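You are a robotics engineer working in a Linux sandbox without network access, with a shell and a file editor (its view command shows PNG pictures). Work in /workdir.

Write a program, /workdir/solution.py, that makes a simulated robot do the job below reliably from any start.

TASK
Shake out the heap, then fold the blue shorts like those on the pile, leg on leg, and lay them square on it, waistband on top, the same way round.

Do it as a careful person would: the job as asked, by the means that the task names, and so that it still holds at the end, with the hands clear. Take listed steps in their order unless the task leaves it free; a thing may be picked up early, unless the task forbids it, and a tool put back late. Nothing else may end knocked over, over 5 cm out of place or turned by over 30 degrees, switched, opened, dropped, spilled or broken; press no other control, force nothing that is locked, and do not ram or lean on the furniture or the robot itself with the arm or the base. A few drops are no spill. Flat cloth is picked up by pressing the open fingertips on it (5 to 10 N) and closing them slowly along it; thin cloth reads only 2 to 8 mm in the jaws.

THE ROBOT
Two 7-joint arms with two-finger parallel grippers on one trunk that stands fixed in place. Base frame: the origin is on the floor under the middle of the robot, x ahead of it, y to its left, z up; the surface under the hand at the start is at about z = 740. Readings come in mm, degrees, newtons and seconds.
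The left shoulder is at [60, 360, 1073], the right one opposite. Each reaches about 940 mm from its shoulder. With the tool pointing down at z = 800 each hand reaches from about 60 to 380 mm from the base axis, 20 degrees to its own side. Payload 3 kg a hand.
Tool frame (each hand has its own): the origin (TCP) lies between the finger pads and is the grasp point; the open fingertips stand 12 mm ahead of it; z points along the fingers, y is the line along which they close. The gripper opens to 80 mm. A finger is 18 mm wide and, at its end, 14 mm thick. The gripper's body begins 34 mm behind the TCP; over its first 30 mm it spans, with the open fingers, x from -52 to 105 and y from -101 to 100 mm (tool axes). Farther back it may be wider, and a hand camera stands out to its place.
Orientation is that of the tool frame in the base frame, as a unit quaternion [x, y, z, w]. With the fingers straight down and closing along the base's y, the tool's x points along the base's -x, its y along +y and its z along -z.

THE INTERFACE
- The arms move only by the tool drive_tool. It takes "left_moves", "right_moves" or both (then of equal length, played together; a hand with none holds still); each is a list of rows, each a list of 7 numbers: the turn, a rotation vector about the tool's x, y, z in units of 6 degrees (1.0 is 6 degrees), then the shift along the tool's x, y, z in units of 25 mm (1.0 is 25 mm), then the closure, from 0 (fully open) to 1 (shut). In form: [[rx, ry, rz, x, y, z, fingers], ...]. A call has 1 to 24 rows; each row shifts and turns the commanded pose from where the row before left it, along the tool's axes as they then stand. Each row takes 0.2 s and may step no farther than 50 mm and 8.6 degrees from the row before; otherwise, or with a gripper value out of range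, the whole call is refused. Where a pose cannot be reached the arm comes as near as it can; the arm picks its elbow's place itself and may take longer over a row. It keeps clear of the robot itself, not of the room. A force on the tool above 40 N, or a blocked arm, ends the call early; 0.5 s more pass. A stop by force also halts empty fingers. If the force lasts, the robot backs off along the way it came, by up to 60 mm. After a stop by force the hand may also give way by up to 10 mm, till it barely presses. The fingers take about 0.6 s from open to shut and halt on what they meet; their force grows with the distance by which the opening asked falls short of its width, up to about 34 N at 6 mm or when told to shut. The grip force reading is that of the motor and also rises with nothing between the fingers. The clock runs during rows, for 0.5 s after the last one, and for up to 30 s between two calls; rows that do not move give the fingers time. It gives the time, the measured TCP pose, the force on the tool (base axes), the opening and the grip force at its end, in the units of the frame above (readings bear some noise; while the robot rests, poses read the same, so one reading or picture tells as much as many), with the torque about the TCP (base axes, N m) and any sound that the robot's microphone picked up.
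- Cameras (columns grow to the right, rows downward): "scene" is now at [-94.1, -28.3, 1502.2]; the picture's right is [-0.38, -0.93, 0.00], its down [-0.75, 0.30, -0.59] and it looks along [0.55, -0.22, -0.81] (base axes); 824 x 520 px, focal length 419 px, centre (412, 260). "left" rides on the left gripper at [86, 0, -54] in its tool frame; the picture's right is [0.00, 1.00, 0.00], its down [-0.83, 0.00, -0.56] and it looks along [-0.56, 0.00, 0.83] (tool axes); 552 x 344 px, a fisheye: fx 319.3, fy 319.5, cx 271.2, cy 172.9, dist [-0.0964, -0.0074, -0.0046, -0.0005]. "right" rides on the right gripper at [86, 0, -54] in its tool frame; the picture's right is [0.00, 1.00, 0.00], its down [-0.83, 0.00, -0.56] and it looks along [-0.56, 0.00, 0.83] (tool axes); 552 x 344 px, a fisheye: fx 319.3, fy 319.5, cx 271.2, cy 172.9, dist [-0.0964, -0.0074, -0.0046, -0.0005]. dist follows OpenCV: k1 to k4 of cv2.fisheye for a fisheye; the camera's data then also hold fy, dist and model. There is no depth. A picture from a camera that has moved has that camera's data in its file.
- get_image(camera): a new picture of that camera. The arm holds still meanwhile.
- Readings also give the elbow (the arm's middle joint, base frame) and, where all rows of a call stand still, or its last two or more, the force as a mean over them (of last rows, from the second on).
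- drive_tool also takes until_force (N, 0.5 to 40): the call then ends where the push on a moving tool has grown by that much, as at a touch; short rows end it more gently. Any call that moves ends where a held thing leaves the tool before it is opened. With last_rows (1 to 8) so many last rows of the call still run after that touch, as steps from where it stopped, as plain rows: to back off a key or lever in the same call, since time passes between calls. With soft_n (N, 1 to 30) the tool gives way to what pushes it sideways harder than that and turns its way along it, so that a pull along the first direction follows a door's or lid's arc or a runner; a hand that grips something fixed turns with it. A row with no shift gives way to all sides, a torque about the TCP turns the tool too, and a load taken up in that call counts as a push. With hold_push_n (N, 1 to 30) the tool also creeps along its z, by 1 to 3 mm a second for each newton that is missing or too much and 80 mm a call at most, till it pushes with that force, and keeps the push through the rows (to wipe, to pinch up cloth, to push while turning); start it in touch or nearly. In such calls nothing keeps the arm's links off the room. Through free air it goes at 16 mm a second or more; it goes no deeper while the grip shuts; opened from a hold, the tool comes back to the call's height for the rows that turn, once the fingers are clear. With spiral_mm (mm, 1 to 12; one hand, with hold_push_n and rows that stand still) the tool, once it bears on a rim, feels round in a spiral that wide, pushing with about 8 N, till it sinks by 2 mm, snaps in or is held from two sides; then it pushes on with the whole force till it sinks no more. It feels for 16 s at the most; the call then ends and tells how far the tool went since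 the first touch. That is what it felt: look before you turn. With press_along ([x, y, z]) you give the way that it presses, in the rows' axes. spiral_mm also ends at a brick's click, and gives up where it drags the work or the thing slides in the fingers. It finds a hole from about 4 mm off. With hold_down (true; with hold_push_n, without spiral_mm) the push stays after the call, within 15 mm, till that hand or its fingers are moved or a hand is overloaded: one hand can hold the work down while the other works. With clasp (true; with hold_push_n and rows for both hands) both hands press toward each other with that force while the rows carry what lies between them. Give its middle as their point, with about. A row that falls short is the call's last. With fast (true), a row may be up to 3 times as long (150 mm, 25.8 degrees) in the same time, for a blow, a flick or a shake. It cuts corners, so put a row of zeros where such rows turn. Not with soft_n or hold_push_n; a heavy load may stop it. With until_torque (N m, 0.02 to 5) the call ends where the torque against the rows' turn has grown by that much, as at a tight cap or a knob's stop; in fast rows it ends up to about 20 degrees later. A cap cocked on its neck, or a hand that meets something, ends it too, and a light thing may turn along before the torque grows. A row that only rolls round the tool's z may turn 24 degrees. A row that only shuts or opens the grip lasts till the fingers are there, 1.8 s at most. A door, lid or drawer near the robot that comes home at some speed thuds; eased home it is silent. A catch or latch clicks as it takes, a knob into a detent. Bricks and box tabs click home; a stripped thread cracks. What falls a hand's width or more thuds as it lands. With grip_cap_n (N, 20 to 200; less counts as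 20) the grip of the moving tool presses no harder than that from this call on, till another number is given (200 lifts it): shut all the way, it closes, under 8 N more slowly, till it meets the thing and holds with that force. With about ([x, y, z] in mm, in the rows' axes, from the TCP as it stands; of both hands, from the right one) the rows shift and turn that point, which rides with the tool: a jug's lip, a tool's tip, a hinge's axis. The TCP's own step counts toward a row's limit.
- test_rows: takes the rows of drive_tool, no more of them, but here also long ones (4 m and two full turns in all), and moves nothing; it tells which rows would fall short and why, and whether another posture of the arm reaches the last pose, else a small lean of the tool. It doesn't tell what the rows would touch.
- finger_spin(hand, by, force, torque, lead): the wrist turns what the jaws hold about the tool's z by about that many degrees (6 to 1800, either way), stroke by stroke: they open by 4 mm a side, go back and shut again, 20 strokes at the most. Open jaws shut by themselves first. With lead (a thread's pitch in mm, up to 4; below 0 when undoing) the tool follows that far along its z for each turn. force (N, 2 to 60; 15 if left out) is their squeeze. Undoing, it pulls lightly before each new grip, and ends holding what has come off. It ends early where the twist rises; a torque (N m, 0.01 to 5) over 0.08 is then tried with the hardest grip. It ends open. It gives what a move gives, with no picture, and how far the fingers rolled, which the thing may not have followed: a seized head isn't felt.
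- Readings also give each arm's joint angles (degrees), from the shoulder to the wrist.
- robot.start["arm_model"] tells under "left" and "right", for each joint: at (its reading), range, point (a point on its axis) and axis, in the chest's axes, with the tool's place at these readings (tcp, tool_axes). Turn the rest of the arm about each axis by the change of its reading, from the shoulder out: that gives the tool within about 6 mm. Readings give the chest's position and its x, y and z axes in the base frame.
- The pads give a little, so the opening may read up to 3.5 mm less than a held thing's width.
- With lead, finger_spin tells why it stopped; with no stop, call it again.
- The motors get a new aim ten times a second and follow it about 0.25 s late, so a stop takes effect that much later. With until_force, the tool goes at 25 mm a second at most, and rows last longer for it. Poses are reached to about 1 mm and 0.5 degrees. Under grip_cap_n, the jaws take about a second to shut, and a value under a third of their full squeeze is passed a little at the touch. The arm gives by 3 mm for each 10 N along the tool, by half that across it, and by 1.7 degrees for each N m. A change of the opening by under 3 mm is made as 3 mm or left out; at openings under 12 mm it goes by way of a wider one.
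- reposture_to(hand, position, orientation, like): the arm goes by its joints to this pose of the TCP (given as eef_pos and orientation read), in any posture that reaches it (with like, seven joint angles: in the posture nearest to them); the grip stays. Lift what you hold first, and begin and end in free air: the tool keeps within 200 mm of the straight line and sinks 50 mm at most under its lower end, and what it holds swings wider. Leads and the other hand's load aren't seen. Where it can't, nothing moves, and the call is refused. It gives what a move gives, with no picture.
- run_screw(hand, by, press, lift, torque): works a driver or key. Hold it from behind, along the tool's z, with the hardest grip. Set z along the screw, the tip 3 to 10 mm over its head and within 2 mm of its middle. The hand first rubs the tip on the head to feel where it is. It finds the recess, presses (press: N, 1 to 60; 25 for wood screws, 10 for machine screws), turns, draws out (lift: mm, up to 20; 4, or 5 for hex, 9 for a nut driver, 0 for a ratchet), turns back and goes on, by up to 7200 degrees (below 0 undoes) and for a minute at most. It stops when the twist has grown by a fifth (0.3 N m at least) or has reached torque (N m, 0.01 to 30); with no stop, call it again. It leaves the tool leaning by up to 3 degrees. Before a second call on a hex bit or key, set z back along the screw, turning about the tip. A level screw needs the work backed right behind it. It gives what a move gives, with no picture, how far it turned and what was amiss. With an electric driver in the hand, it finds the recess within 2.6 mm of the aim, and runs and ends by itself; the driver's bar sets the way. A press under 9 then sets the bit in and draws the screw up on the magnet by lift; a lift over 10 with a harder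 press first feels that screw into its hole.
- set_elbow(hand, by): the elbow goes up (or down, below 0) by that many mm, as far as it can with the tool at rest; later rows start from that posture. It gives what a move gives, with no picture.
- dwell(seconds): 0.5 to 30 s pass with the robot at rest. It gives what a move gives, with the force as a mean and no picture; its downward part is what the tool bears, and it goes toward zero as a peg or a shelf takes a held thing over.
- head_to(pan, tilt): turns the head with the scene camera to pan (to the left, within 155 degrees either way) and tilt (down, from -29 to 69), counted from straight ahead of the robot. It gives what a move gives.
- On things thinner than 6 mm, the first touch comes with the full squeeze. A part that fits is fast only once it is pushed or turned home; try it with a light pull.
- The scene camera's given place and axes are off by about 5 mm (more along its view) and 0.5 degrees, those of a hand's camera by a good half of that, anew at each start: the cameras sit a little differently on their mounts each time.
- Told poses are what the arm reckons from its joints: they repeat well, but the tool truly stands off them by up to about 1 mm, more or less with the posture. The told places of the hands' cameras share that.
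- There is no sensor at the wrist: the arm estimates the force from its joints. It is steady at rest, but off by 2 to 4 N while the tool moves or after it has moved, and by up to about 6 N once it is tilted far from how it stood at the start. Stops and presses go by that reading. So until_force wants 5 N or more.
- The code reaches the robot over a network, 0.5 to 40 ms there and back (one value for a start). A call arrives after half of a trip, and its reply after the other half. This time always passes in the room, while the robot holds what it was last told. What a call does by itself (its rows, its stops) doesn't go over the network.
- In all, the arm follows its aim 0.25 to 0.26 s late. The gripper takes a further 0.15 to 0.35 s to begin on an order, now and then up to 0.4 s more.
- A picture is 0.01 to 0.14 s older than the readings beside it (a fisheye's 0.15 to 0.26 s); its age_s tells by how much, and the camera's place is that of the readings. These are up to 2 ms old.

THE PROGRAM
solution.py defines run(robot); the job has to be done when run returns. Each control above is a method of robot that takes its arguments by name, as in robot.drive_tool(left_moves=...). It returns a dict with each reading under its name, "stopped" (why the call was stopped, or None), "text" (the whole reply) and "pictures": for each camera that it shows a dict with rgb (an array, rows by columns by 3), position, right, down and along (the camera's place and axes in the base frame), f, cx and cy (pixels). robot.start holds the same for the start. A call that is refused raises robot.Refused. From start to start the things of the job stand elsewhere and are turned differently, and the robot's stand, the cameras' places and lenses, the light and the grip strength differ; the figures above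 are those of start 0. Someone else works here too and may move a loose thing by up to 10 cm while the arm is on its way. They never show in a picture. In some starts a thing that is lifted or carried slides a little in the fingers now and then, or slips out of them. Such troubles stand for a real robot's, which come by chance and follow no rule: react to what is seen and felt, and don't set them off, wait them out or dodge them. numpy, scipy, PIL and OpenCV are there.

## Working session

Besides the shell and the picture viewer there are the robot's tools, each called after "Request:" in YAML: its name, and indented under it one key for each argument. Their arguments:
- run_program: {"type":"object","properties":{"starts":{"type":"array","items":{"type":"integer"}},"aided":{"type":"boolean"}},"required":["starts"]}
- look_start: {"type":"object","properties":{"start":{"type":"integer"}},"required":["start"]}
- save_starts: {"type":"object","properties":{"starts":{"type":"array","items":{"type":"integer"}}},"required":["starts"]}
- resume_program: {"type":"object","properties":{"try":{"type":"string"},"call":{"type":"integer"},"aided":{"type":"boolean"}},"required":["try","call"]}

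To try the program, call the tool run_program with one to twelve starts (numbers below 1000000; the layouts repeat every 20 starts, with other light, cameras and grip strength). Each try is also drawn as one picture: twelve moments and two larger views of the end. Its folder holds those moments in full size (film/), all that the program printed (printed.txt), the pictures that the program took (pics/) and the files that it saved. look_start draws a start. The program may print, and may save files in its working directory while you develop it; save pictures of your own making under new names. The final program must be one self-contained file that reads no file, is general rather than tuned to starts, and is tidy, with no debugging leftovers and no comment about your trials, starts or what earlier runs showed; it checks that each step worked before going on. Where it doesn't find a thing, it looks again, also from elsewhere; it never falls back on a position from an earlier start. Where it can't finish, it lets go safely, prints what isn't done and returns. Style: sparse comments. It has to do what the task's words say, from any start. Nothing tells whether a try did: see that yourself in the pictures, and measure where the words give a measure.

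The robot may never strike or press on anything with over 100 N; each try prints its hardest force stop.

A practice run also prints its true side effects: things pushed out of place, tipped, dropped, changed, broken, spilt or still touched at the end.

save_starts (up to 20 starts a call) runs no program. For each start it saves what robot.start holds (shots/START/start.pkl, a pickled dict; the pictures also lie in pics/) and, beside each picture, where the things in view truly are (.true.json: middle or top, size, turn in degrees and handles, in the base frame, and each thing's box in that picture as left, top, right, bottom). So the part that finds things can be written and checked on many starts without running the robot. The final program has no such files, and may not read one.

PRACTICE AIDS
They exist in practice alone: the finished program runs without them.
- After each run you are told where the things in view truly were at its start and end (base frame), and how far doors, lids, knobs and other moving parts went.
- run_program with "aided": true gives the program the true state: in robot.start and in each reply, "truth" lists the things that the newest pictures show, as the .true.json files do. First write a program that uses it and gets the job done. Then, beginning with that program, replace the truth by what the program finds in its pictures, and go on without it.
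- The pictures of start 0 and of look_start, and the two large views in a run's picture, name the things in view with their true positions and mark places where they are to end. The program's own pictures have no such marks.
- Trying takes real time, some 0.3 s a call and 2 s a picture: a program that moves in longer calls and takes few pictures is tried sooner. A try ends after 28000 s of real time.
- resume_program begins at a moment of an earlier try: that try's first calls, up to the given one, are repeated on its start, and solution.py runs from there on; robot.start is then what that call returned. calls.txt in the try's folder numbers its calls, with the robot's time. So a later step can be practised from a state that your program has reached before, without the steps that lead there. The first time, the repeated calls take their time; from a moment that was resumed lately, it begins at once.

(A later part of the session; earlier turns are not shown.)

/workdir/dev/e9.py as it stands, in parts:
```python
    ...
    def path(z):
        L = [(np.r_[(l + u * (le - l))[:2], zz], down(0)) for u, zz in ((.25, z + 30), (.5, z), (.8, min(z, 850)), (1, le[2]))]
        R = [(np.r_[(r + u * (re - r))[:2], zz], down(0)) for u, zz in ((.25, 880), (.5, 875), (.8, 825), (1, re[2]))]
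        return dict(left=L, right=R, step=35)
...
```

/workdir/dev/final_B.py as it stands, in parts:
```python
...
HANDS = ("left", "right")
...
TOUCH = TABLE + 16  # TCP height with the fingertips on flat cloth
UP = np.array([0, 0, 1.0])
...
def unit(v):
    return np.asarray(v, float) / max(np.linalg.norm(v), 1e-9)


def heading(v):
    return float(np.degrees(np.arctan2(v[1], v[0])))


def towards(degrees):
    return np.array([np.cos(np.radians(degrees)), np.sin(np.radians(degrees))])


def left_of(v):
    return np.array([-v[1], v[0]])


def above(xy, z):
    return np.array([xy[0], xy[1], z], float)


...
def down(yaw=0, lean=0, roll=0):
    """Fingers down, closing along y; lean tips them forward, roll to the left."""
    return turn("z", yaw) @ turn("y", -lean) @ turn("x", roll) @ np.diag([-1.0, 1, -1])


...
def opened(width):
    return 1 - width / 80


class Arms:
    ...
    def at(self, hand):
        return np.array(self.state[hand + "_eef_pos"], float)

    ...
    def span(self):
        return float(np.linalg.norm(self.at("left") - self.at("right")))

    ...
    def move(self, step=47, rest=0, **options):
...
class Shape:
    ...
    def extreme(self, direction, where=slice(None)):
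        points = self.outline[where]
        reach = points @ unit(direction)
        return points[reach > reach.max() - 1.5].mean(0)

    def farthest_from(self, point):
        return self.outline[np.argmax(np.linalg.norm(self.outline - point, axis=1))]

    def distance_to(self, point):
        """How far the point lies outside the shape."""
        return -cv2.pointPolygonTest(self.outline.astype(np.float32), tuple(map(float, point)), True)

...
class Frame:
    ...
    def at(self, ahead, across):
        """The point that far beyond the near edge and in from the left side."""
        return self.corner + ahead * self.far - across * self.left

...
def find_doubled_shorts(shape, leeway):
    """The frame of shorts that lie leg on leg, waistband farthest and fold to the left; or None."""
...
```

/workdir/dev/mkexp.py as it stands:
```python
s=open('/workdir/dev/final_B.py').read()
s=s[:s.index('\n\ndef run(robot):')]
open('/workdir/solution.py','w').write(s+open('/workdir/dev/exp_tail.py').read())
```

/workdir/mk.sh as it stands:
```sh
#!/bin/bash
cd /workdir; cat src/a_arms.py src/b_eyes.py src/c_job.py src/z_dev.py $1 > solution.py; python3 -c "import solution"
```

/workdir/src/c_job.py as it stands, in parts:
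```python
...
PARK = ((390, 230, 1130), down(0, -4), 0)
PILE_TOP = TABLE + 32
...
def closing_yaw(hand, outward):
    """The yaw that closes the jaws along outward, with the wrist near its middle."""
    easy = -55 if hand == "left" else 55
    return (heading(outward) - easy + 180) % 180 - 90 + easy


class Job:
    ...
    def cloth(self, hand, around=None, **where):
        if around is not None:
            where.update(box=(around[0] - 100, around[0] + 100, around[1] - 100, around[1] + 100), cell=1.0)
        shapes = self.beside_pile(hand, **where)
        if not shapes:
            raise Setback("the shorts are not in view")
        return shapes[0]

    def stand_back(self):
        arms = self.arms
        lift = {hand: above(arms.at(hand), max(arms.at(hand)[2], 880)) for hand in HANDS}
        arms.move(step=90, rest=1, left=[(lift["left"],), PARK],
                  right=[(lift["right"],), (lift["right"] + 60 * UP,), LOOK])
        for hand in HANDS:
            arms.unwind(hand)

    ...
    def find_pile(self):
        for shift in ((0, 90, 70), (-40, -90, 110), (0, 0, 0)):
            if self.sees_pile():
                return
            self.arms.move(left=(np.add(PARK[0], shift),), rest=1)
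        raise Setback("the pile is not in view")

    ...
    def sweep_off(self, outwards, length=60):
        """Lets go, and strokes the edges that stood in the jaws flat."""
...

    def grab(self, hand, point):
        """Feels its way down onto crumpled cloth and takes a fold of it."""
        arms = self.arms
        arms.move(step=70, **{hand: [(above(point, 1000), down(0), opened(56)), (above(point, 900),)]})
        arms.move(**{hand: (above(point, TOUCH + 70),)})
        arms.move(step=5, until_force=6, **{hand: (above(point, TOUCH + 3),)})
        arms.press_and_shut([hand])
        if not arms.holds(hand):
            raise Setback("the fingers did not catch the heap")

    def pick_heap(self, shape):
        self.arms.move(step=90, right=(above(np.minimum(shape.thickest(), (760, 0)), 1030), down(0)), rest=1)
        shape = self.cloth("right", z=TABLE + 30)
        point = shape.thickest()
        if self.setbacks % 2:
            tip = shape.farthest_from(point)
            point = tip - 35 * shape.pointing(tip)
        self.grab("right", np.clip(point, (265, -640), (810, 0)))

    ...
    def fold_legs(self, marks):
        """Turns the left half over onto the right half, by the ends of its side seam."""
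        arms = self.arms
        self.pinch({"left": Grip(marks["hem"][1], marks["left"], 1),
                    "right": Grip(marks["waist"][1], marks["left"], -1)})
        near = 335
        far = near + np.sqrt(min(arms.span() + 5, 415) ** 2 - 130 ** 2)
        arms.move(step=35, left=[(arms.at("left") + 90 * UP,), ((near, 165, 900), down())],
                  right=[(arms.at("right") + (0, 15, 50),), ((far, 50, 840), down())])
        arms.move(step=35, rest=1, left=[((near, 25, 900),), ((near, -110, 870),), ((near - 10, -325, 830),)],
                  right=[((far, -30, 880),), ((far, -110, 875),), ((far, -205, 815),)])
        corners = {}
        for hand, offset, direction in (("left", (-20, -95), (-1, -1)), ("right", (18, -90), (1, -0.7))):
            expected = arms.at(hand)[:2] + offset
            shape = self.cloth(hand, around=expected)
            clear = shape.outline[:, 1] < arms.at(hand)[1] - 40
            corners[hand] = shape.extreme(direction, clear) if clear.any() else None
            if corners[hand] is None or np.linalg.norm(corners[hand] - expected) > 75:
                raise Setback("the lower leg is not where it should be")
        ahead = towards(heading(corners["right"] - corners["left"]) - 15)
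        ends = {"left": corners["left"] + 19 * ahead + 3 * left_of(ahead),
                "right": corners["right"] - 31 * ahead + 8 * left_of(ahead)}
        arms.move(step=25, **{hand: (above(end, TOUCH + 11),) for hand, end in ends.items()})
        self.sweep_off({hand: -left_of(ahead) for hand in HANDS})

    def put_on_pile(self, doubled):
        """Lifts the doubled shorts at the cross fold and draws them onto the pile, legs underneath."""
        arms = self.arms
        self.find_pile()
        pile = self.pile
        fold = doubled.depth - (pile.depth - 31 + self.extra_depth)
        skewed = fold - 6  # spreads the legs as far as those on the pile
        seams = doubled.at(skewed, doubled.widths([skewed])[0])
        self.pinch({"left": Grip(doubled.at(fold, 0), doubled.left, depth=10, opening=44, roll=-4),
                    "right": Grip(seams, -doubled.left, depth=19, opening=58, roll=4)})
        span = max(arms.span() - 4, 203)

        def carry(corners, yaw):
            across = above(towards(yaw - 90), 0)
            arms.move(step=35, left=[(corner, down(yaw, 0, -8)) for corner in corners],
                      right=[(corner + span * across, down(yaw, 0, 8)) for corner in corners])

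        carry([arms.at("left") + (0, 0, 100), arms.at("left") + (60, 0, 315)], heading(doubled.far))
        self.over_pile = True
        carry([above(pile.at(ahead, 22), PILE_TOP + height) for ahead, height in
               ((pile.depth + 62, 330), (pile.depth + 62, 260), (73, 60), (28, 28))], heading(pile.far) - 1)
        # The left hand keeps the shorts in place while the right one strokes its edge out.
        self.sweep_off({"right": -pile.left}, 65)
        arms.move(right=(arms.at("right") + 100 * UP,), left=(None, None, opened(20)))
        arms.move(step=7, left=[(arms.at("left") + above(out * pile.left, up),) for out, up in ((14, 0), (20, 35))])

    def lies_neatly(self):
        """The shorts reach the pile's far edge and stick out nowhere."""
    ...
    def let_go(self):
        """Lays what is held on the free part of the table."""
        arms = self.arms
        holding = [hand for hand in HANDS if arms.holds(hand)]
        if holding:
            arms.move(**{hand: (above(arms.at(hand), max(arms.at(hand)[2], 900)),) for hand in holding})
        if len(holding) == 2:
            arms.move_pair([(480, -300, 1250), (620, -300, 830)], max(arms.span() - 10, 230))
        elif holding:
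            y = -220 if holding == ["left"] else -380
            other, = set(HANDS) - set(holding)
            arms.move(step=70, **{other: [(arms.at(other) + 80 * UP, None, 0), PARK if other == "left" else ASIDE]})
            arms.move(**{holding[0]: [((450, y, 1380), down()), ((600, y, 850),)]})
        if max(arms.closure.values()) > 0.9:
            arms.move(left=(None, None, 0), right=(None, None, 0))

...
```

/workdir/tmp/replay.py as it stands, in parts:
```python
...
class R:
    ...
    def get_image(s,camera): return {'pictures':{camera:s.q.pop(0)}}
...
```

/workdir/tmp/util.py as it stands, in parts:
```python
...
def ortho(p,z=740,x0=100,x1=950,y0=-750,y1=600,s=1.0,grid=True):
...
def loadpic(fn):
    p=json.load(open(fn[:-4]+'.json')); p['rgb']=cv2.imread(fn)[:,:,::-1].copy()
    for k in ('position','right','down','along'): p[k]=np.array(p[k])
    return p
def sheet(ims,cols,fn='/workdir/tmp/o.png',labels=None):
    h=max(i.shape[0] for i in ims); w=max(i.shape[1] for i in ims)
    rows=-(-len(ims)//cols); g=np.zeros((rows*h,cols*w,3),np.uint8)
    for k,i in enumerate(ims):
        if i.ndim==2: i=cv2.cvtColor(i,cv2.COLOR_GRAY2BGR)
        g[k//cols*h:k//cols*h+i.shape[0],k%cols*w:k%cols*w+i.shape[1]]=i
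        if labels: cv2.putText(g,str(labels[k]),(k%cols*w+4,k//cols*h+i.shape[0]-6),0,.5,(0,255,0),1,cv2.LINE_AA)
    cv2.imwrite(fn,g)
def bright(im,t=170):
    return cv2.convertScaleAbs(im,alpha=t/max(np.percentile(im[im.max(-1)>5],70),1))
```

View /workdir/tmp/o.png

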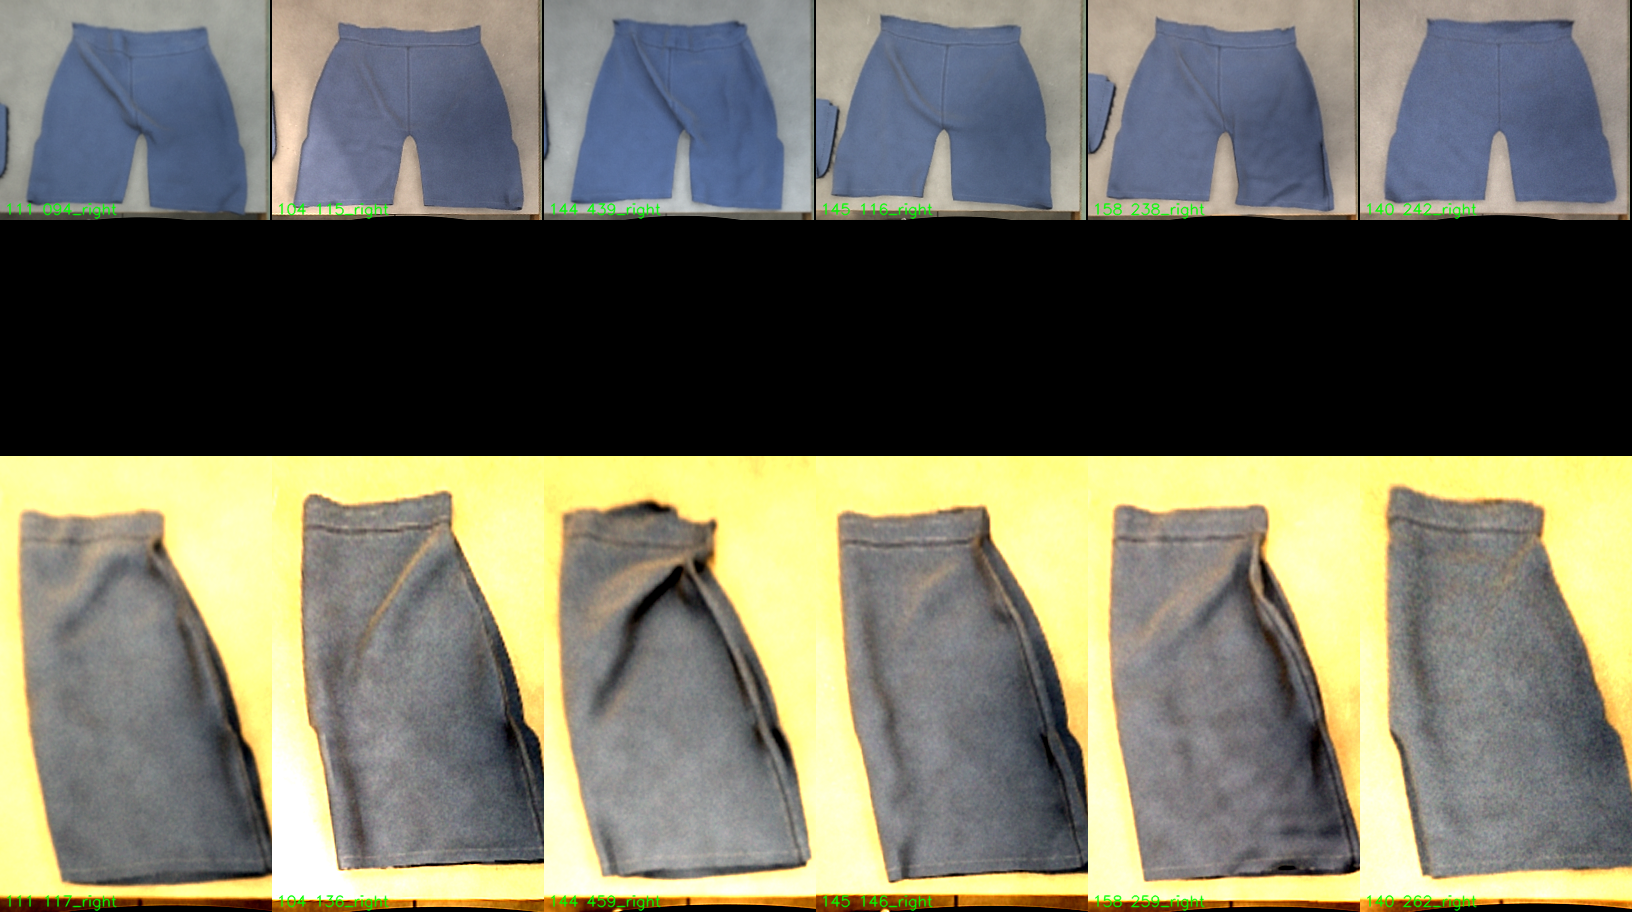

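```bash
cd /workdir; cat > tmp/callof.py <<'E'
import sys,glob,os
d='/workdir/runs/'+sys.argv[1]
calls=[l.split() for l in open(d+'/calls.txt') if 'get_image' in l]
fs=sorted([f for f in glob.glob(d+'/pics/*.png') if not os.path.basename(f).startswith('000')],key=lambda f:int(os.path.basename(f).split('_')[0]))
print(len(calls),len(fs))
for c,f in zip(calls,fs):
    if os.path.basename(f).split('_')[0] in sys.argv[2:]: print(c,os.path.basename(f))
E
python3 tmp/callof.py 031_start111 117; python3 tmp/callof.py 032_start145 146;  python3 tmp/callof.py 031_start104 136
cat > dev/exp_tail.py <<'E'


def smooth_seam(self, hem, waist):
    arms = self.arms
    outward = -left_of(unit(waist - hem))
    way = [(above(hem + share * (waist - hem) + out * outward, TOUCH + height), down(heading(outward) + 180), opened(36))
           for share in (0.5, 0.75, 0.25) for out, height in ((-55, 60), (-50, 20), (-10, 12), (55, 11), (55, 60))]
    arms.move(step=90, right=(way[0][0] + 50 * UP, *way[0][1:]))
    arms.move(step=25, right=way)


def run(robot):
    job = Job(robot)
    arms = job.arms
    global fits
    plain = fits

    def fits(sizes, *more):
        print("   ", np.round(sizes).tolist())
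        return plain(sizes, *more)

    def tell(label, camera="left"):
        truth = robot.get_image(camera=camera)["truth"]
        shorts = [t for t in truth if t["name"].startswith("blue")][0]
        print(label, "top", shorts["top_z"], "own", shorts["own_corners"], "neck", shorts["neck"], "open", shorts["lies_open"], "c", shorts["centre"])

    job.find_pile()
    tell("begin", "right")
    shape = job.cloth("right")
    find_doubled_shorts(shape, 0)
    smooth_seam(job, shape.extreme((-1, -1)), shape.extreme((1, -0.7)))
    job.stand_back()
    tell("stroked", "right")
    job.put_on_pile(find_doubled_shorts(job.cloth("right"), 30))
    job.let_go()
    job.stand_back()
    print(job.lies_neatly())
    tell("end")
    pile = job.pile
    arms.move(step=70, left=PARK)
    arms.move(step=70, right=[(above(pile.at(135, 400), 950), down(heading(pile.far) + 90, 30)), (above(pile.at(135, 400), 825),)], rest=2)
    robot.get_image(camera="right")
E
python3 dev/mkexp.py; python3 -c "import solution"
```

```text
21 21
['93', '172.8', 's', 'get_image'] 117_right.png
25 25
['120', '221.5', 's', 'get_image'] 146_right.png
24 24
['111', '207.2', 's', 'get_image'] 136_right.png
```

Request:
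resume_program:
  try: "031_start111"
  call: 93
  aided: true

```text
start 111: the program ran to its end; ended at 231 s after 38 calls; force stops 0; side effects: none; picture: runs/037_start111/film.png
truly, at the start (base frame, mm): blue work shorts middle [463.0, -174.0, 774.0], its own corners (two of the hem, then the upper outer ends) [[484.0, -218.0, 741.0], [495.0, -105.0, 741.0], [501.0, -96.0, 766.0], [502.0, -213.0, 762.0]], the middle of its top edge [462.0, -90.0, 784.0], 18% lying open; folded work shorts middle [462.0, 190.0, 764.0], turned -85.0 degrees; folded work shorts middle [453.0, 189.0, 748.0], turned -86.0 degrees
truly, at the end (base frame, mm): blue work shorts middle [444.0, 225.0, 783.0], its own corners (two of the hem, then the upper outer ends) [[541.0, 57.0, 768.0], [515.0, 78.0, 773.0], [597.0, 199.0, 789.0], [578.0, 207.0, 781.0]], the middle of its top edge [551.0, 355.0, 793.0], 30% lying open; folded work shorts middle [462.0, 190.0, 764.0], turned -85.0 degrees; folded work shorts middle [453.0, 189.0, 748.0], turned -86.0 degrees
    [272.0, 306.0, 1.0]
begin top 774.0 own [[279.0, -418.0, 751.0], [285.0, -414.0, 750.0], [731.0, -276.0, 755.0], [721.0, -245.0, 745.0]] neck [700.0, -115.0, 762.0] open 0.47 c [500.0, -240.0, 748.0]
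    [467.0, 115.0, 183.0, 230.0, 257.0, 291.0, 3.0]
stroked top 773.0 own [[279.0, -419.0, 751.0], [285.0, -414.0, 755.0], [731.0, -277.0, 754.0], [721.0, -245.0, 745.0]] neck [700.0, -116.0, 762.0] open 0.47 c [501.0, -241.0, 748.0]
    [466.0, 114.0, 182.0, 229.0, 257.0, 290.0, 3.0]
    [272.0, 306.0, 2.0]
    [6.0, 3.0, -0.0, 13.0, -5.0, 13.0]
True
end top 810.0 own [[541.0, 57.0, 768.0], [515.0, 78.0, 773.0], [597.0, 199.0, 789.0], [578.0, 207.0, 781.0]] neck [551.0, 355.0, 793.0] open 0.3 c [444.0, 225.0, 783.0]
```

```bash
cd /workdir; cp dev/final_B.py solution.py; cat > tmp/pq.py <<'E'
from util import *
import glob,sys,os
ims=[];lb=[]
for a in sys.argv[1:]:
  fs=sorted(glob.glob(f'/workdir/runs/{a}*/pics/*t.png'),key=lambda f:int(os.path.basename(f).split('_')[0]))
  looks=[f for f in fs if 'right' in f and loadpic(f)['position'][2]>1290]
  for f in (looks[0],looks[-1]):
    im=ortho(loadpic(f),748,230,800,-460,-80,1.6,False); g=im.astype(np.float32); m=np.median(g[120:240,50:120],axis=(0,1))
    ims.append(np.clip((g/m-1)*330+130,0,255).astype(np.uint8)); lb.append(os.path.basename(f))
  ims[-2:]=[np.hstack(ims[-2:])]; lb.pop()
  for f in fs[-2:]:
    ims.append(bright(cv2.imread(f))[::-1,::-1].copy()); lb.append(os.path.basename(f))
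sheet(ims,3,labels=lb)
E
cd tmp; python3 pq.py 037
```

```text
(no output)
```

View /workdir/tmp/o.png

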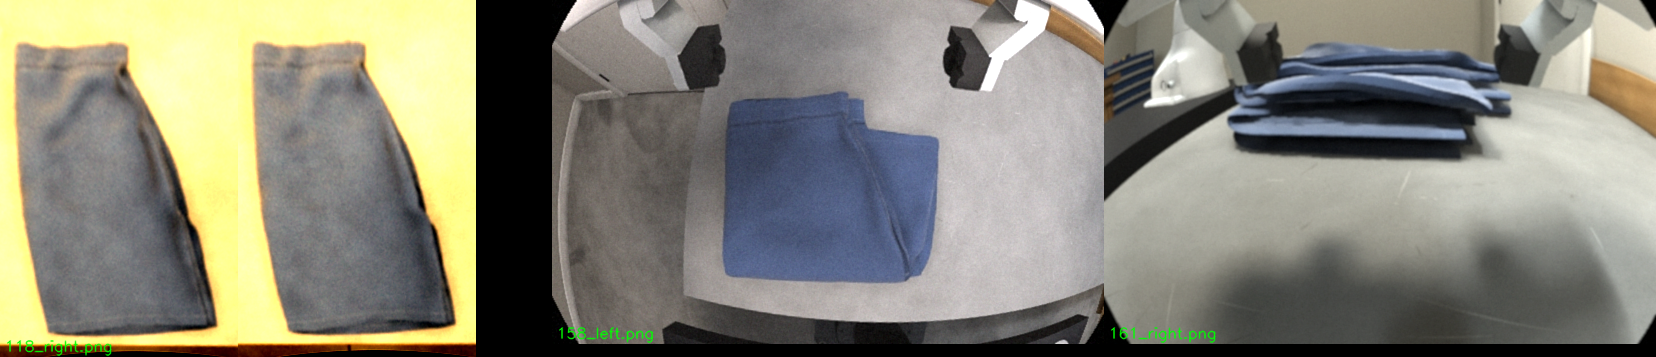

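```bash
cd /workdir; python3 - <<'E'
s=open('dev/exp_tail.py').read()
s=s.replace('def smooth_seam(self, hem, waist):','def smooth_seam(self, hem, waist, low):').replace('((-55, 60), (-50, 20), (-10, 12), (55, 11), (55, 60))','((-55, 60), (-50, 18), (-10, low), (60, low - 1), (60, 60))')
i=s.index('    job.find_pile()')
s=s[:i]+'''    job.find_pile()
    tell("begin", "right")
    shape = job.cloth("right")
    find_doubled_shorts(shape, 0)

    def side():
        arms.move(step=70, right=[((500, -490, 950), down(100, 30), 0), ((500, -490, 835),)], rest=2)
        robot.get_image(camera="right")
        job.stand_back()

    side()
    for low in (7, 4):
        smooth_seam(job, shape.extreme((-1, -1)), shape.extreme((1, -0.7)), low)
        side()
        tell("stroked", "right")
        find_doubled_shorts(job.cloth("right"), 30)
'''
open('dev/exp_tail.py','w').write(s)
E
python3 dev/mkexp.py; python3 -c "import solution"
```

```text
(no output)
```

Request:
resume_program:
  try: "031_start111"
  call: 93
  aided: true

```text
start 111: the program ran to its end; ended at 217 s after 24 calls; force stops 0; side effects: none; picture: runs/038_start111/film.png
truly, at the start (base frame, mm): blue work shorts middle [463.0, -174.0, 774.0], its own corners (two of the hem, then the upper outer ends) [[484.0, -218.0, 741.0], [495.0, -105.0, 741.0], [501.0, -96.0, 766.0], [502.0, -213.0, 762.0]], the middle of its top edge [462.0, -90.0, 784.0], 18% lying open; folded work shorts middle [462.0, 190.0, 764.0], turned -85.0 degrees; folded work shorts middle [453.0, 189.0, 748.0], turned -86.0 degrees
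truly, at the end (base frame, mm): blue work shorts middle [503.0, -249.0, 747.0], its own corners (two of the hem, then the upper outer ends) [[277.0, -423.0, 751.0], [290.0, -424.0, 765.0], [734.0, -283.0, 752.0], [721.0, -249.0, 745.0]], the middle of its top edge [700.0, -123.0, 762.0], 47% lying open; folded work shorts middle [462.0, 190.0, 764.0], turned -85.0 degrees; folded work shorts middle [453.0, 189.0, 748.0], turned -86.0 degrees
    [273.0, 307.0, 1.0]
begin top 774.0 own [[279.0, -418.0, 751.0], [285.0, -414.0, 750.0], [731.0, -276.0, 755.0], [721.0, -245.0, 745.0]] neck [700.0, -115.0, 762.0] open 0.47 c [500.0, -240.0, 748.0]
    [467.0, 115.0, 182.0, 229.0, 258.0, 290.0, 3.0]
stroked top 772.0 own [[278.0, -421.0, 750.0], [287.0, -420.0, 761.0], [733.0, -280.0, 753.0], [721.0, -247.0, 745.0]] neck [700.0, -119.0, 762.0] open 0.47 c [502.0, -245.0, 747.0]
    [465.0, 115.0, 181.0, 235.0, 262.0, 292.0, 2.0]
stroked top 771.0 own [[277.0, -423.0, 751.0], [290.0, -424.0, 765.0], [734.0, -283.0, 752.0], [721.0, -249.0, 745.0]] neck [700.0, -123.0, 762.0] open 0.47 c [503.0, -249.0, 747.0]
    [465.0, 116.0, 181.0, 238.0, 264.0, 293.0, 2.0]
```

```bash
cd /workdir; cp dev/final_B.py solution.py; cat > tmp/pr.py <<'E'
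from util import *
import glob,sys,os
fs=sorted(glob.glob(f'/workdir/runs/{sys.argv[1]}*/pics/*right.png'),key=lambda f:int(os.path.basename(f).split('_')[0]))
looks=[f for f in fs if loadpic(f)['position'][2]>1290][1::2]
sides=[f for f in fs if loadpic(f)['position'][2]<900]
ims=[]
for f in looks[-3:]:
    im=ortho(loadpic(f),748,230,800,-500,-60,1.3,False); g=im.astype(np.float32); m=np.median(g[150:300,80:150],axis=(0,1))
    ims.append(np.clip((g/m-1)*330+130,0,255).astype(np.uint8))
ims+=[bright(cv2.imread(f))[::-1,::-1].copy() for f in sides]
sheet(ims,3)
E
cd tmp; python3 pr.py 038
```

```text
(no output)
```

View /workdir/tmp/o.png

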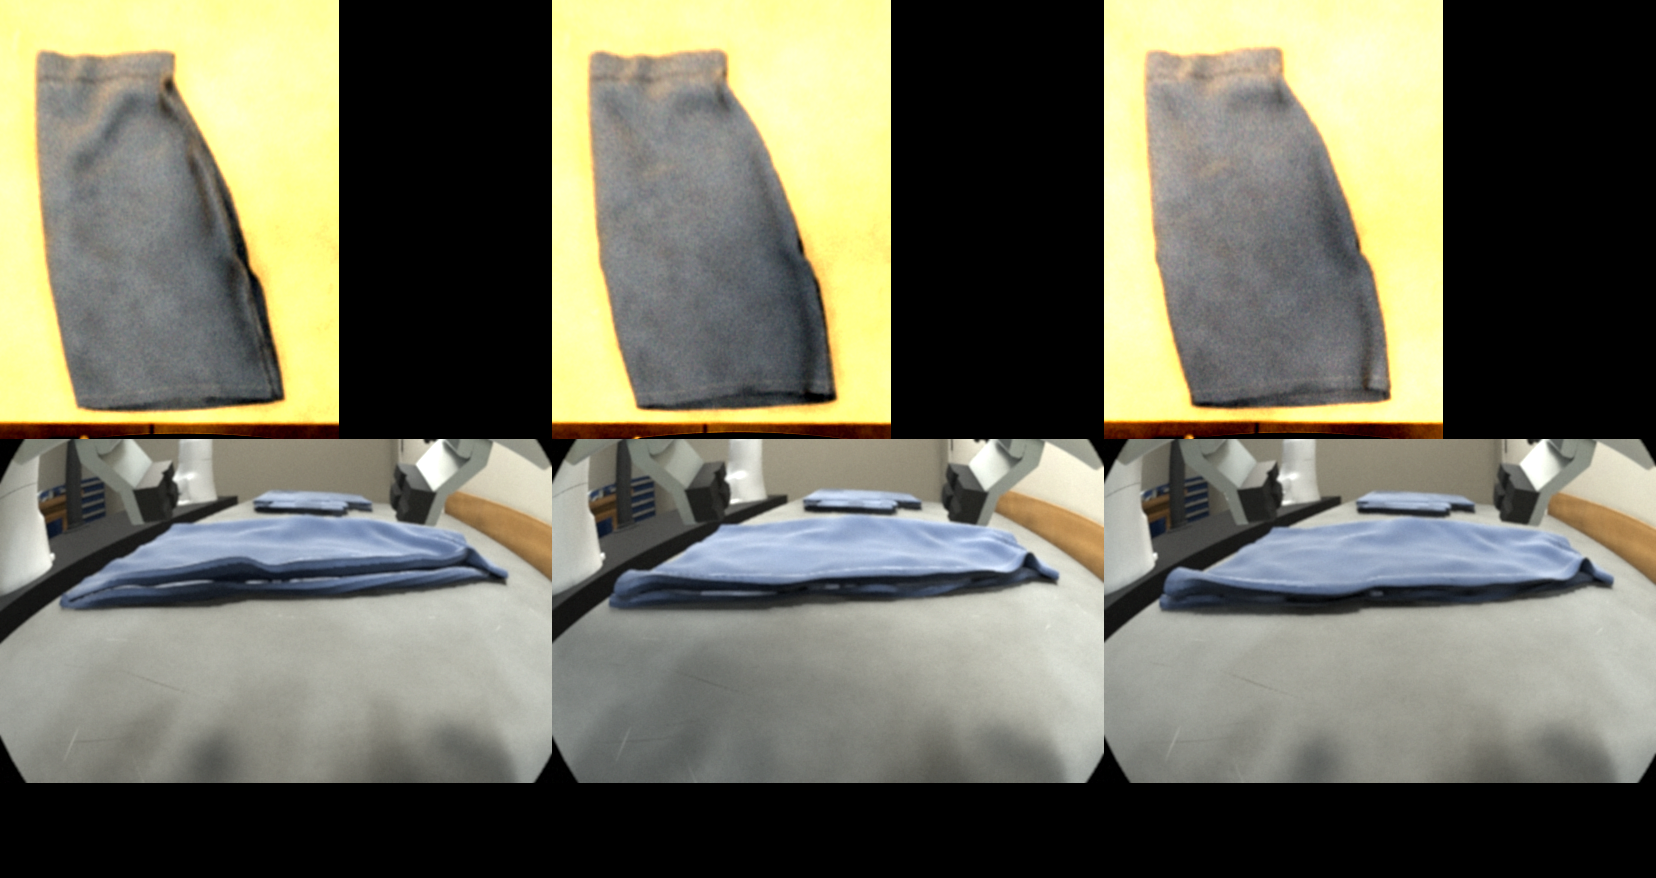

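```bash
cd /workdir; python3 - <<'E'
s=open('dev/exp_tail.py').read()
i=s.index('    job.find_pile()')
s=s[:i]+'''    job.find_pile()
    tell("begin", "right")
    shape = job.cloth("right")
    if STROKE:
        smooth_seam(job, shape.extreme((-1, -1)), shape.extreme((1, -0.7)), 7)
        job.stand_back()
        tell("stroked", "right")
    job.put_on_pile(find_doubled_shorts(job.cloth("right"), 30))
    job.let_go()
    job.stand_back()
    print(job.lies_neatly())
    tell("end")
    pile = job.pile
    arms.move(step=70, left=PARK)
    arms.move(step=70, right=[(above(pile.at(135, 400), 950), down(heading(pile.far) + 90, 30)), (above(pile.at(135, 400), 825),)], rest=2)
    robot.get_image(camera="right")


STROKE = True
'''
open('dev/exp_tail.py','w').write(s)
E
python3 dev/mkexp.py; python3 -c "import solution"
```

```text
(no output)
```

Request:
resume_program:
  try: "031_start111"
  call: 93
  aided: true

```text
start 111: the program ran to its end; ended at 230 s after 36 calls; force stops 0; side effects: none; picture: runs/039_start111/film.png
truly, at the start (base frame, mm): blue work shorts middle [463.0, -174.0, 774.0], its own corners (two of the hem, then the upper outer ends) [[484.0, -218.0, 741.0], [495.0, -105.0, 741.0], [501.0, -96.0, 766.0], [502.0, -213.0, 762.0]], the middle of its top edge [462.0, -90.0, 784.0], 18% lying open; folded work shorts middle [462.0, 190.0, 764.0], turned -85.0 degrees; folded work shorts middle [453.0, 189.0, 748.0], turned -86.0 degrees
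truly, at the end (base frame, mm): blue work shorts middle [444.0, 212.0, 783.0], its own corners (two of the hem, then the upper outer ends) [[540.0, 51.0, 779.0], [518.0, 59.0, 773.0], [604.0, 196.0, 791.0], [587.0, 191.0, 783.0]], the middle of its top edge [557.0, 348.0, 793.0], 30% lying open; folded work shorts middle [462.0, 190.0, 764.0], turned -85.0 degrees; folded work shorts middle [453.0, 189.0, 748.0], turned -86.0 degrees
    [273.0, 307.0, 1.0]
begin top 774.0 own [[279.0, -418.0, 751.0], [285.0, -414.0, 750.0], [731.0, -276.0, 755.0], [721.0, -245.0, 745.0]] neck [700.0, -115.0, 762.0] open 0.47 c [500.0, -240.0, 748.0]
stroked top 771.0 own [[278.0, -422.0, 751.0], [288.0, -421.0, 762.0], [733.0, -280.0, 753.0], [721.0, -247.0, 745.0]] neck [700.0, -120.0, 762.0] open 0.47 c [502.0, -246.0, 747.0]
    [467.0, 115.0, 181.0, 234.0, 262.0, 291.0, 2.0]
    [272.0, 307.0, 2.0]
    [6.0, 1.0, 8.0, 0.0, -3.0, 15.0]
True
end top 806.0 own [[540.0, 51.0, 779.0], [518.0, 59.0, 773.0], [604.0, 196.0, 791.0], [587.0, 191.0, 783.0]] neck [557.0, 348.0, 793.0] open 0.3 c [444.0, 212.0, 783.0]
```

```bash
cd /workdir; sed -i 's/^STROKE = True/STROKE = False/' solution.py
```

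```text
(no output)
```

Request:
resume_program:
  try: "031_start111"
  call: 93
  aided: true

```text
start 111: the program ran to its end; ended at 213 s after 31 calls; force stops 0; side effects: none; picture: runs/040_start111/film.png
truly, at the start (base frame, mm): blue work shorts middle [463.0, -174.0, 774.0], its own corners (two of the hem, then the upper outer ends) [[484.0, -218.0, 741.0], [495.0, -105.0, 741.0], [501.0, -96.0, 766.0], [502.0, -213.0, 762.0]], the middle of its top edge [462.0, -90.0, 784.0], 18% lying open; folded work shorts middle [462.0, 190.0, 764.0], turned -85.0 degrees; folded work shorts middle [453.0, 189.0, 748.0], turned -86.0 degrees
truly, at the end (base frame, mm): blue work shorts middle [438.0, 220.0, 783.0], its own corners (two of the hem, then the upper outer ends) [[532.0, 45.0, 769.0], [502.0, 69.0, 773.0], [594.0, 198.0, 794.0], [577.0, 206.0, 782.0]], the middle of its top edge [548.0, 355.0, 792.0], 31% lying open; folded work shorts middle [462.0, 190.0, 764.0], turned -85.0 degrees; folded work shorts middle [453.0, 189.0, 748.0], turned -86.0 degrees
    [273.0, 307.0, 1.0]
begin top 774.0 own [[279.0, -418.0, 751.0], [285.0, -414.0, 750.0], [731.0, -276.0, 755.0], [721.0, -245.0, 745.0]] neck [700.0, -115.0, 762.0] open 0.47 c [500.0, -240.0, 748.0]
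    [467.0, 115.0, 182.0, 230.0, 259.0, 292.0, 3.0]
    [272.0, 306.0, 1.0]
    [0.0, 10.0, -1.0, 9.0, 7.0, 10.0]
False
end top 810.0 own [[532.0, 45.0, 769.0], [502.0, 69.0, 773.0], [594.0, 198.0, 794.0], [577.0, 206.0, 782.0]] neck [548.0, 355.0, 792.0] open 0.31 c [438.0, 220.0, 783.0]
```

```bash
cd /workdir; cp dev/final_B.py solution.py; cd tmp; python3 pq.py 039 040
```

```text
(no output)
```

View /workdir/tmp/o.png

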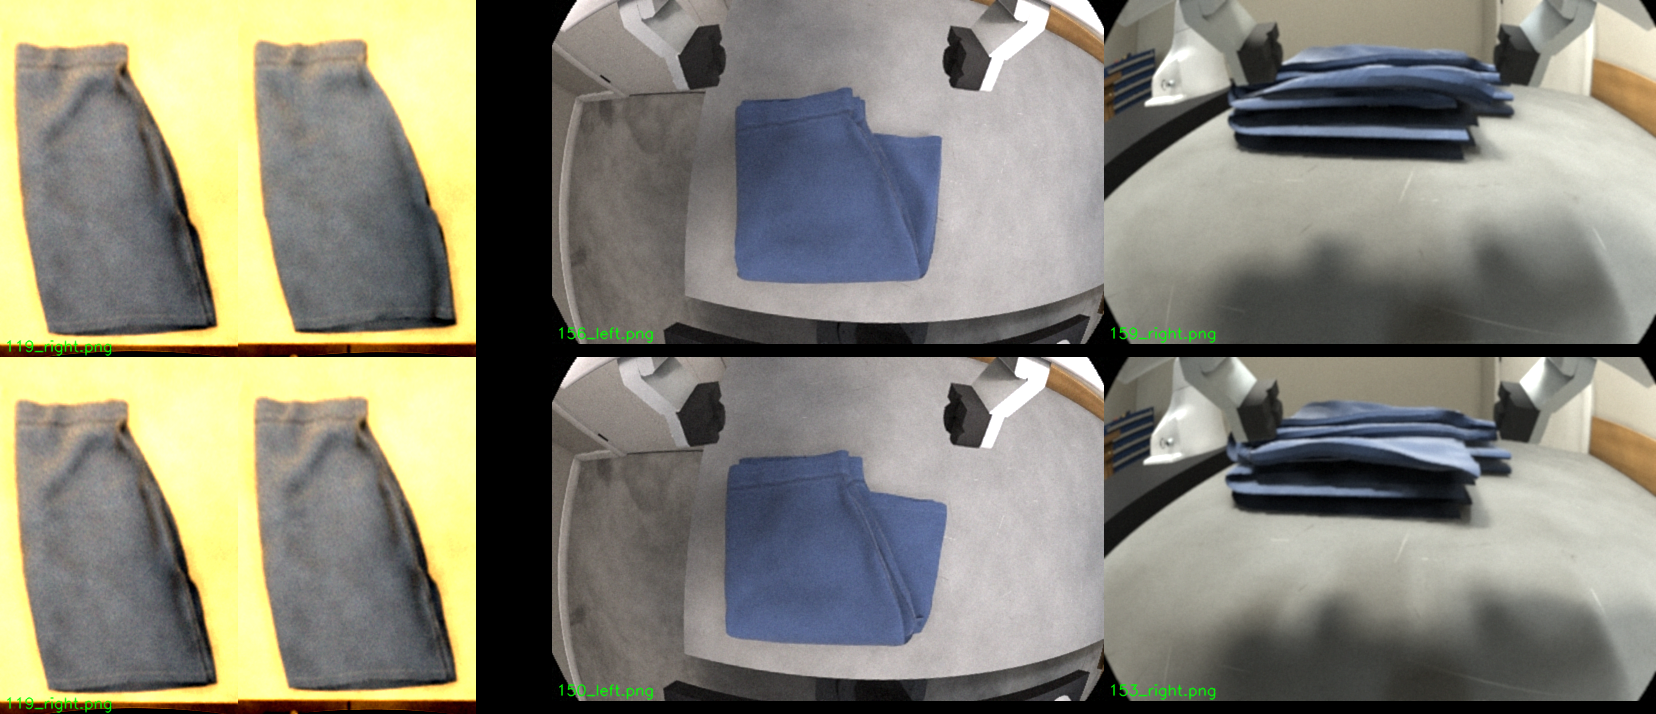

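```bash
cd /workdir; diff dev/final_A.py dev/final_B.py; cat tmp/smoke2.py | head -70
```

```text
151,153c151,154
<         for first in range(0, len(next(iter(tracks.values()))), 24):
<             moves = {}
<             for hand, track in tracks.items():
---
>         for first in range(0, len(next(iter(tracks.values()))), 23):
>             # A further call begins by catching up with the last row of the one before.
>             parts, moves = {hand: track[max(first - 1, 0):first + 23] for hand, track in tracks.items()}, {}
>             for hand, part in parts.items():
155c156
<                 for goal, goal_frame, closure in track[first:first + 24]:
---
>                 for goal, goal_frame, closure in part:
173,174c174,175
<             for hand, track in tracks.items():
<                 error = self.at(hand) - track[first:first + 24][-1][0]
---
>             for hand, part in parts.items():
>                 error = self.at(hand) - part[-1][0]
238a240
> FOLDED_WIDTH = 312
241,242c243,244
< def fits(sizes, least, most):
<     return bool(np.all(np.less(least, sizes) & np.less(sizes, most)))
---
> def fits(sizes, least, most, leeway=0):
>     return bool(np.all((np.subtract(sizes, least) > -leeway) & (np.subtract(sizes, most) < leeway)))
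405c407
< def find_open_shorts(shape):
---
> def find_open_shorts(shape, leeway):
429c431
<     return {"waist": waist, "hem": hem, "left": left, "flat": fits(sizes, least, most)}
---
>     return {"waist": waist, "hem": hem, "left": left, "flat": fits(sizes, least, most, leeway)}
457c459
<     """The frame of the pile's outline, or None."""
---
>     """The frame of the pile's outline, without any loose cloth that touches it; or None."""
461c463,467
<     return frame if fits(sizes, (252, 286, -1), (290, 900, 9)) else None
---
>     if not fits(sizes, (252, 286, -1), (290, 1200, 9)):
>         return None
>     far = frame.depth + 15
>     box = np.array([frame.at(*corner) for corner in ((-15, -15), (-15, FOLDED_WIDTH), (far, FOLDED_WIDTH), (far, -15))])
>     return Frame(shape.view.shapes(shape.mask & shape.view.inside(box))[0], frame.left)
464c470
< def find_doubled_shorts(shape):
---
> def find_doubled_shorts(shape, leeway):
472c478,479
<     return frame if fits(sizes, (445, 111, 172, 227, 252, 290, -1), (485, 123, 210, 252, 282, 326, 12)) else None
---
>     least, most = (445, 111, 172, 226, 250, 284, -1), (485, 123, 210, 252, 282, 326, 12)
>     return frame if fits(sizes, least, most, leeway) else None
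497a505,508
>     def leeway(self):
>         """Handling creases the cloth, so the checks grow milder as the work goes on."""
>         return np.clip((self.arms.state["clock"] - 500) / 100, 0, 8)
> 
563a575,576
>                 if self.pile.shape.distance_to(point + grip.outward * (grip.opening / 2 + 7)) < 13:
>                     raise Setback("an edge lies too near the pile")
639c652
<     def shake_and_lay(self, widest):
---
>     def shake_and_lay(self, widest, farthest):
645c658
<         taut = arms.move_pair([(500, -280, 1310)], widest, step=max((widest - span) / 46, 2), until_force=6)
---
>         taut = arms.move_pair([(500, -280, 1310)], widest, step=max((widest - span) / 45, 2), until_force=6)
652c665
<         arms.move_pair([(430, -290, 1010), (690, -290, 815), (730, -290, TOUCH + 9)], span)
---
>         arms.move_pair([(430, -290, 1010), (farthest - 40, -290, 815), (farthest, -290, TOUCH + 9)], span)
675,676c688,689
<         ends = {"left": corners["left"] + 19 * ahead + 7 * left_of(ahead),
<                 "right": corners["right"] - 31 * ahead + 13 * left_of(ahead)}
---
>         ends = {"left": corners["left"] + 19 * ahead + 3 * left_of(ahead),
>                 "right": corners["right"] - 31 * ahead + 8 * left_of(ahead)}
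699c712
<         carry([above(pile.at(ahead, 25), PILE_TOP + height) for ahead, height in
---
>         carry([above(pile.at(ahead, 22), PILE_TOP + height) for ahead, height in
720c733
<         return fits(beyond, (3, -25, -25, -25, -5, -25), (55, 16, 19, 15, 22, 30))
---
>         return fits(beyond, (3, -25, -25, -25, -6, -25), (55, 17, 21, 16, 19, 30), self.leeway())
738c751
<     def fetch(self):
---
>     def fetch(self, seen=()):
740,742c753,756
<         shapes = self.beside_pile("left")
<         if shapes and shapes[0].area > (30000 if self.over_pile and self.setbacks % 2 == 0 else 8000):
<             self.grab("left", shapes[0].thickest())
---
>         least = 30000 if self.over_pile and self.setbacks % 2 == 0 else 8000
>         shapes = [shape for shape in (*self.beside_pile("left"), *seen) if shape.area > least]
>         if shapes:
>             self.grab("left", np.clip(shapes[0].thickest(), (265, -150), (800, 430)))
759c773
<             return self.fetch()
---
>             return self.fetch(shapes)
761c775
<         marks, doubled = find_open_shorts(shape), find_doubled_shorts(shape)
---
>         marks, doubled = find_open_shorts(shape, self.leeway()), find_doubled_shorts(shape, self.leeway())
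771c785
<         if done in ("tips", "hems", "setback") and band:
---
>         if done in ("tips", "hems", "hems again", "setback") and band:
773c787
<             self.shake_and_lay(385)
---
>             self.shake_and_lay(385, 730)
775c789
<         if done == "tips":
---
>         if done in ("tips", "hems"):
779,780c793,794
<             self.shake_and_lay(540)
<             return "hems"
---
>             self.shake_and_lay(540, 752)
>             return "hems" if done == "tips" else "hems again"
782c796
<         self.shake_and_lay(540)
---
>         self.shake_and_lay(540, 752)
import sys,glob,re
sys.path.insert(0,'/workdir')
from util import *
import solution as S
rec={}
_f=S.fits
def fits(s,a,b): rec[sys._getframe(1).f_code.co_name]=np.round(s); return _f(s,a,b)
S.fits=fits
class R:
    class Refused(Exception): pass
    def __init__(s,ps): s.start=start(0); s.ps=ps
    def get_image(s,camera): return {'pictures':{camera:s.ps[camera].pop(0)}}
for d in sorted(glob.glob('/workdir/runs/030_*')):
    L=[loadpic(f) for f in sorted(glob.glob(d+'/pics/*left.png'))]; Rr=[loadpic(f) for f in sorted(glob.glob(d+'/pics/*right.png'))]
    looks=[p for p in Rr[1:] if p['position'][2]>1290]
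    ks=[i for i,p in enumerate(L) if p['position'][2]>1190 and p['along'][2]<-.97]
    j=S.Job(R({'left':[L[1],[p for p in L if abs(p['position'][2]-1190)<5 and p['along'][2]>-.9][-1],L[ks[-1]]],'right':[looks[0],looks[-1]]})); j.arms.move=lambda **k:None
    j.find_pile(); j.beside_pile('right'); dbl=S.find_doubled_shorts(j.beside_pile('right')[0])
    print(d[-8:],bool(dbl),rec['find_doubled_shorts'],j.lies_neatly(),rec['lies_neatly'],round(j.extra_depth,1))
```

```bash
cd /workdir; mkdir -p dev/bak032; cp src/*.py dev/bak032/; python3 - <<'E'
p='src/c_job.py'; s=open(p).read()
def rep(a,b):
    global s
    assert s.count(a)==1,a
    s=s.replace(a,b)
rep('''    def grab(self, hand, point):''','''    def smooth(self, hand, starts, stroke, height):
        """Strokes an edge that curls up outward, from each of those starts."""
        self.stand_back()
        frame = down(closing_yaw(hand, left_of(stroke)))
        way = [(above(start + share * stroke, height + up), frame, opened(30))
               for start in starts for share, up in ((0, 55), (0.05, 11), (0.4, 0), (1, -1), (1, 55))]
        with suppress(Setback):
            self.arms.move(step=90, **{hand: (way[0][0] + 50 * UP, *way[0][1:])})
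            self.arms.move(step=25, **{hand: way})

    def grab(self, hand, point):''')
rep('''        if self.setbacks % 2:
            tip = shape.farthest_from(point)
            point''','''        tip = shape.farthest_from(point)
        if self.setbacks % 2 and self.pile.shape.distance_to(tip) > 70:
            point''')
rep('''        ahead = towards(heading(corners["right"] - corners["left"]) - 15)
''','''        seam = corners["right"] - corners["left"]
        ahead, inward = towards(heading(seam) - 15), left_of(unit(seam))
''')
rep('''        self.sweep_off({hand: -left_of(ahead) for hand in HANDS})
''','''        self.sweep_off({hand: -left_of(ahead) for hand in HANDS})
        starts = [corners["left"] + share * seam + 55 * inward for share in (0.5, 0.75, 0.25)]
        self.smooth("right", starts, -115 * inward, TOUCH + 7)
''')
rep('''((14, 0), (20, 35))])
''','''((14, 0), (20, 35))])
        self.smooth("left", [pile.at(pile.depth - 29, 115)], -115 * pile.left, PILE_TOP + 32)
''')
rep('max(arms.span() - 10, 230))','np.clip(arms.span() - 10, 230, 400))')
open(p,'w').write(s)
E
cat src/a_arms.py src/b_eyes.py src/c_job.py > dev/final_C.py; diff dev/final_B.py dev/final_C.py
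sed -i 's/final_B/final_C/' dev/mkexp.py
cat > dev/exp_tail.py <<'E'


def run(robot):
    job = Job(robot)
    arms = job.arms
    global fits
    plain = fits

    def fits(sizes, *more):
        print("   ", np.round(sizes).tolist())
        return plain(sizes, *more)

    def tell(label, camera="left"):
        truth = robot.get_image(camera=camera)["truth"]
        shorts = [t for t in truth if t["name"].startswith("blue")][0]
        print(label, "top", shorts["top_z"], "own", shorts["own_corners"], "neck", shorts["neck"], "open", shorts["lies_open"], "c", shorts["centre"])

    job.find_pile()
    tell("begin", "right")
    shape = job.cloth("right")
    corners = {"left": shape.extreme((-1, -1)), "right": shape.extreme((1, -0.7))}
    seam = corners["right"] - corners["left"]
    inward = left_of(unit(seam))
    starts = [corners["left"] + share * seam + 55 * inward for share in (0.5, 0.75, 0.25)]
    job.smooth("right", starts, -115 * inward, TOUCH + 7)
    print(arms.state["stopped"], arms.at("right"))
    job.stand_back()
    tell("stroked", "right")
    plain_smooth = job.smooth

    def smooth(*a):
        job.stand_back()
        tell("laid")
        plain_smooth(*a)
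        print(arms.state["stopped"], arms.at("left"), arms.state["left_joint angles"])
    job.smooth = smooth
    job.put_on_pile(find_doubled_shorts(job.cloth("right"), 30))
    job.let_go()
    job.stand_back()
    print(job.lies_neatly())
    tell("end")
    pile = job.pile
    arms.move(step=70, left=PARK)
    arms.move(step=70, right=[(above(pile.at(135, 400), 950), down(heading(pile.far) + 90, 30)), (above(pile.at(135, 400), 825),)], rest=2)
    robot.get_image(camera="right")
E
python3 dev/mkexp.py; python3 -c "import solution"
```

```text
598a599,608
>     def smooth(self, hand, starts, stroke, height):
>         """Strokes an edge that curls up outward, from each of those starts."""
>         self.stand_back()
>         frame = down(closing_yaw(hand, left_of(stroke)))
>         way = [(above(start + share * stroke, height + up), frame, opened(30))
>                for start in starts for share, up in ((0, 55), (0.05, 11), (0.4, 0), (1, -1), (1, 55))]
>         with suppress(Setback):
>             self.arms.move(step=90, **{hand: (way[0][0] + 50 * UP, *way[0][1:])})
>             self.arms.move(step=25, **{hand: way})
> 
613,614c623,624
<         if self.setbacks % 2:
<             tip = shape.farthest_from(point)
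---
>         tip = shape.farthest_from(point)
>         if self.setbacks % 2 and self.pile.shape.distance_to(tip) > 70:
687c697,698
<         ahead = towards(heading(corners["right"] - corners["left"]) - 15)
---
>         seam = corners["right"] - corners["left"]
>         ahead, inward = towards(heading(seam) - 15), left_of(unit(seam))
691a703,704
>         starts = [corners["left"] + share * seam + 55 * inward for share in (0.5, 0.75, 0.25)]
>         self.smooth("right", starts, -115 * inward, TOUCH + 7)
717a731
>         self.smooth("left", [pile.at(pile.depth - 29, 115)], -115 * pile.left, PILE_TOP + 32)
742c756
<             arms.move_pair([(480, -300, 1250), (620, -300, 830)], max(arms.span() - 10, 230))
---
>             arms.move_pair([(480, -300, 1250), (620, -300, 830)], np.clip(arms.span() - 10, 230, 400))
```

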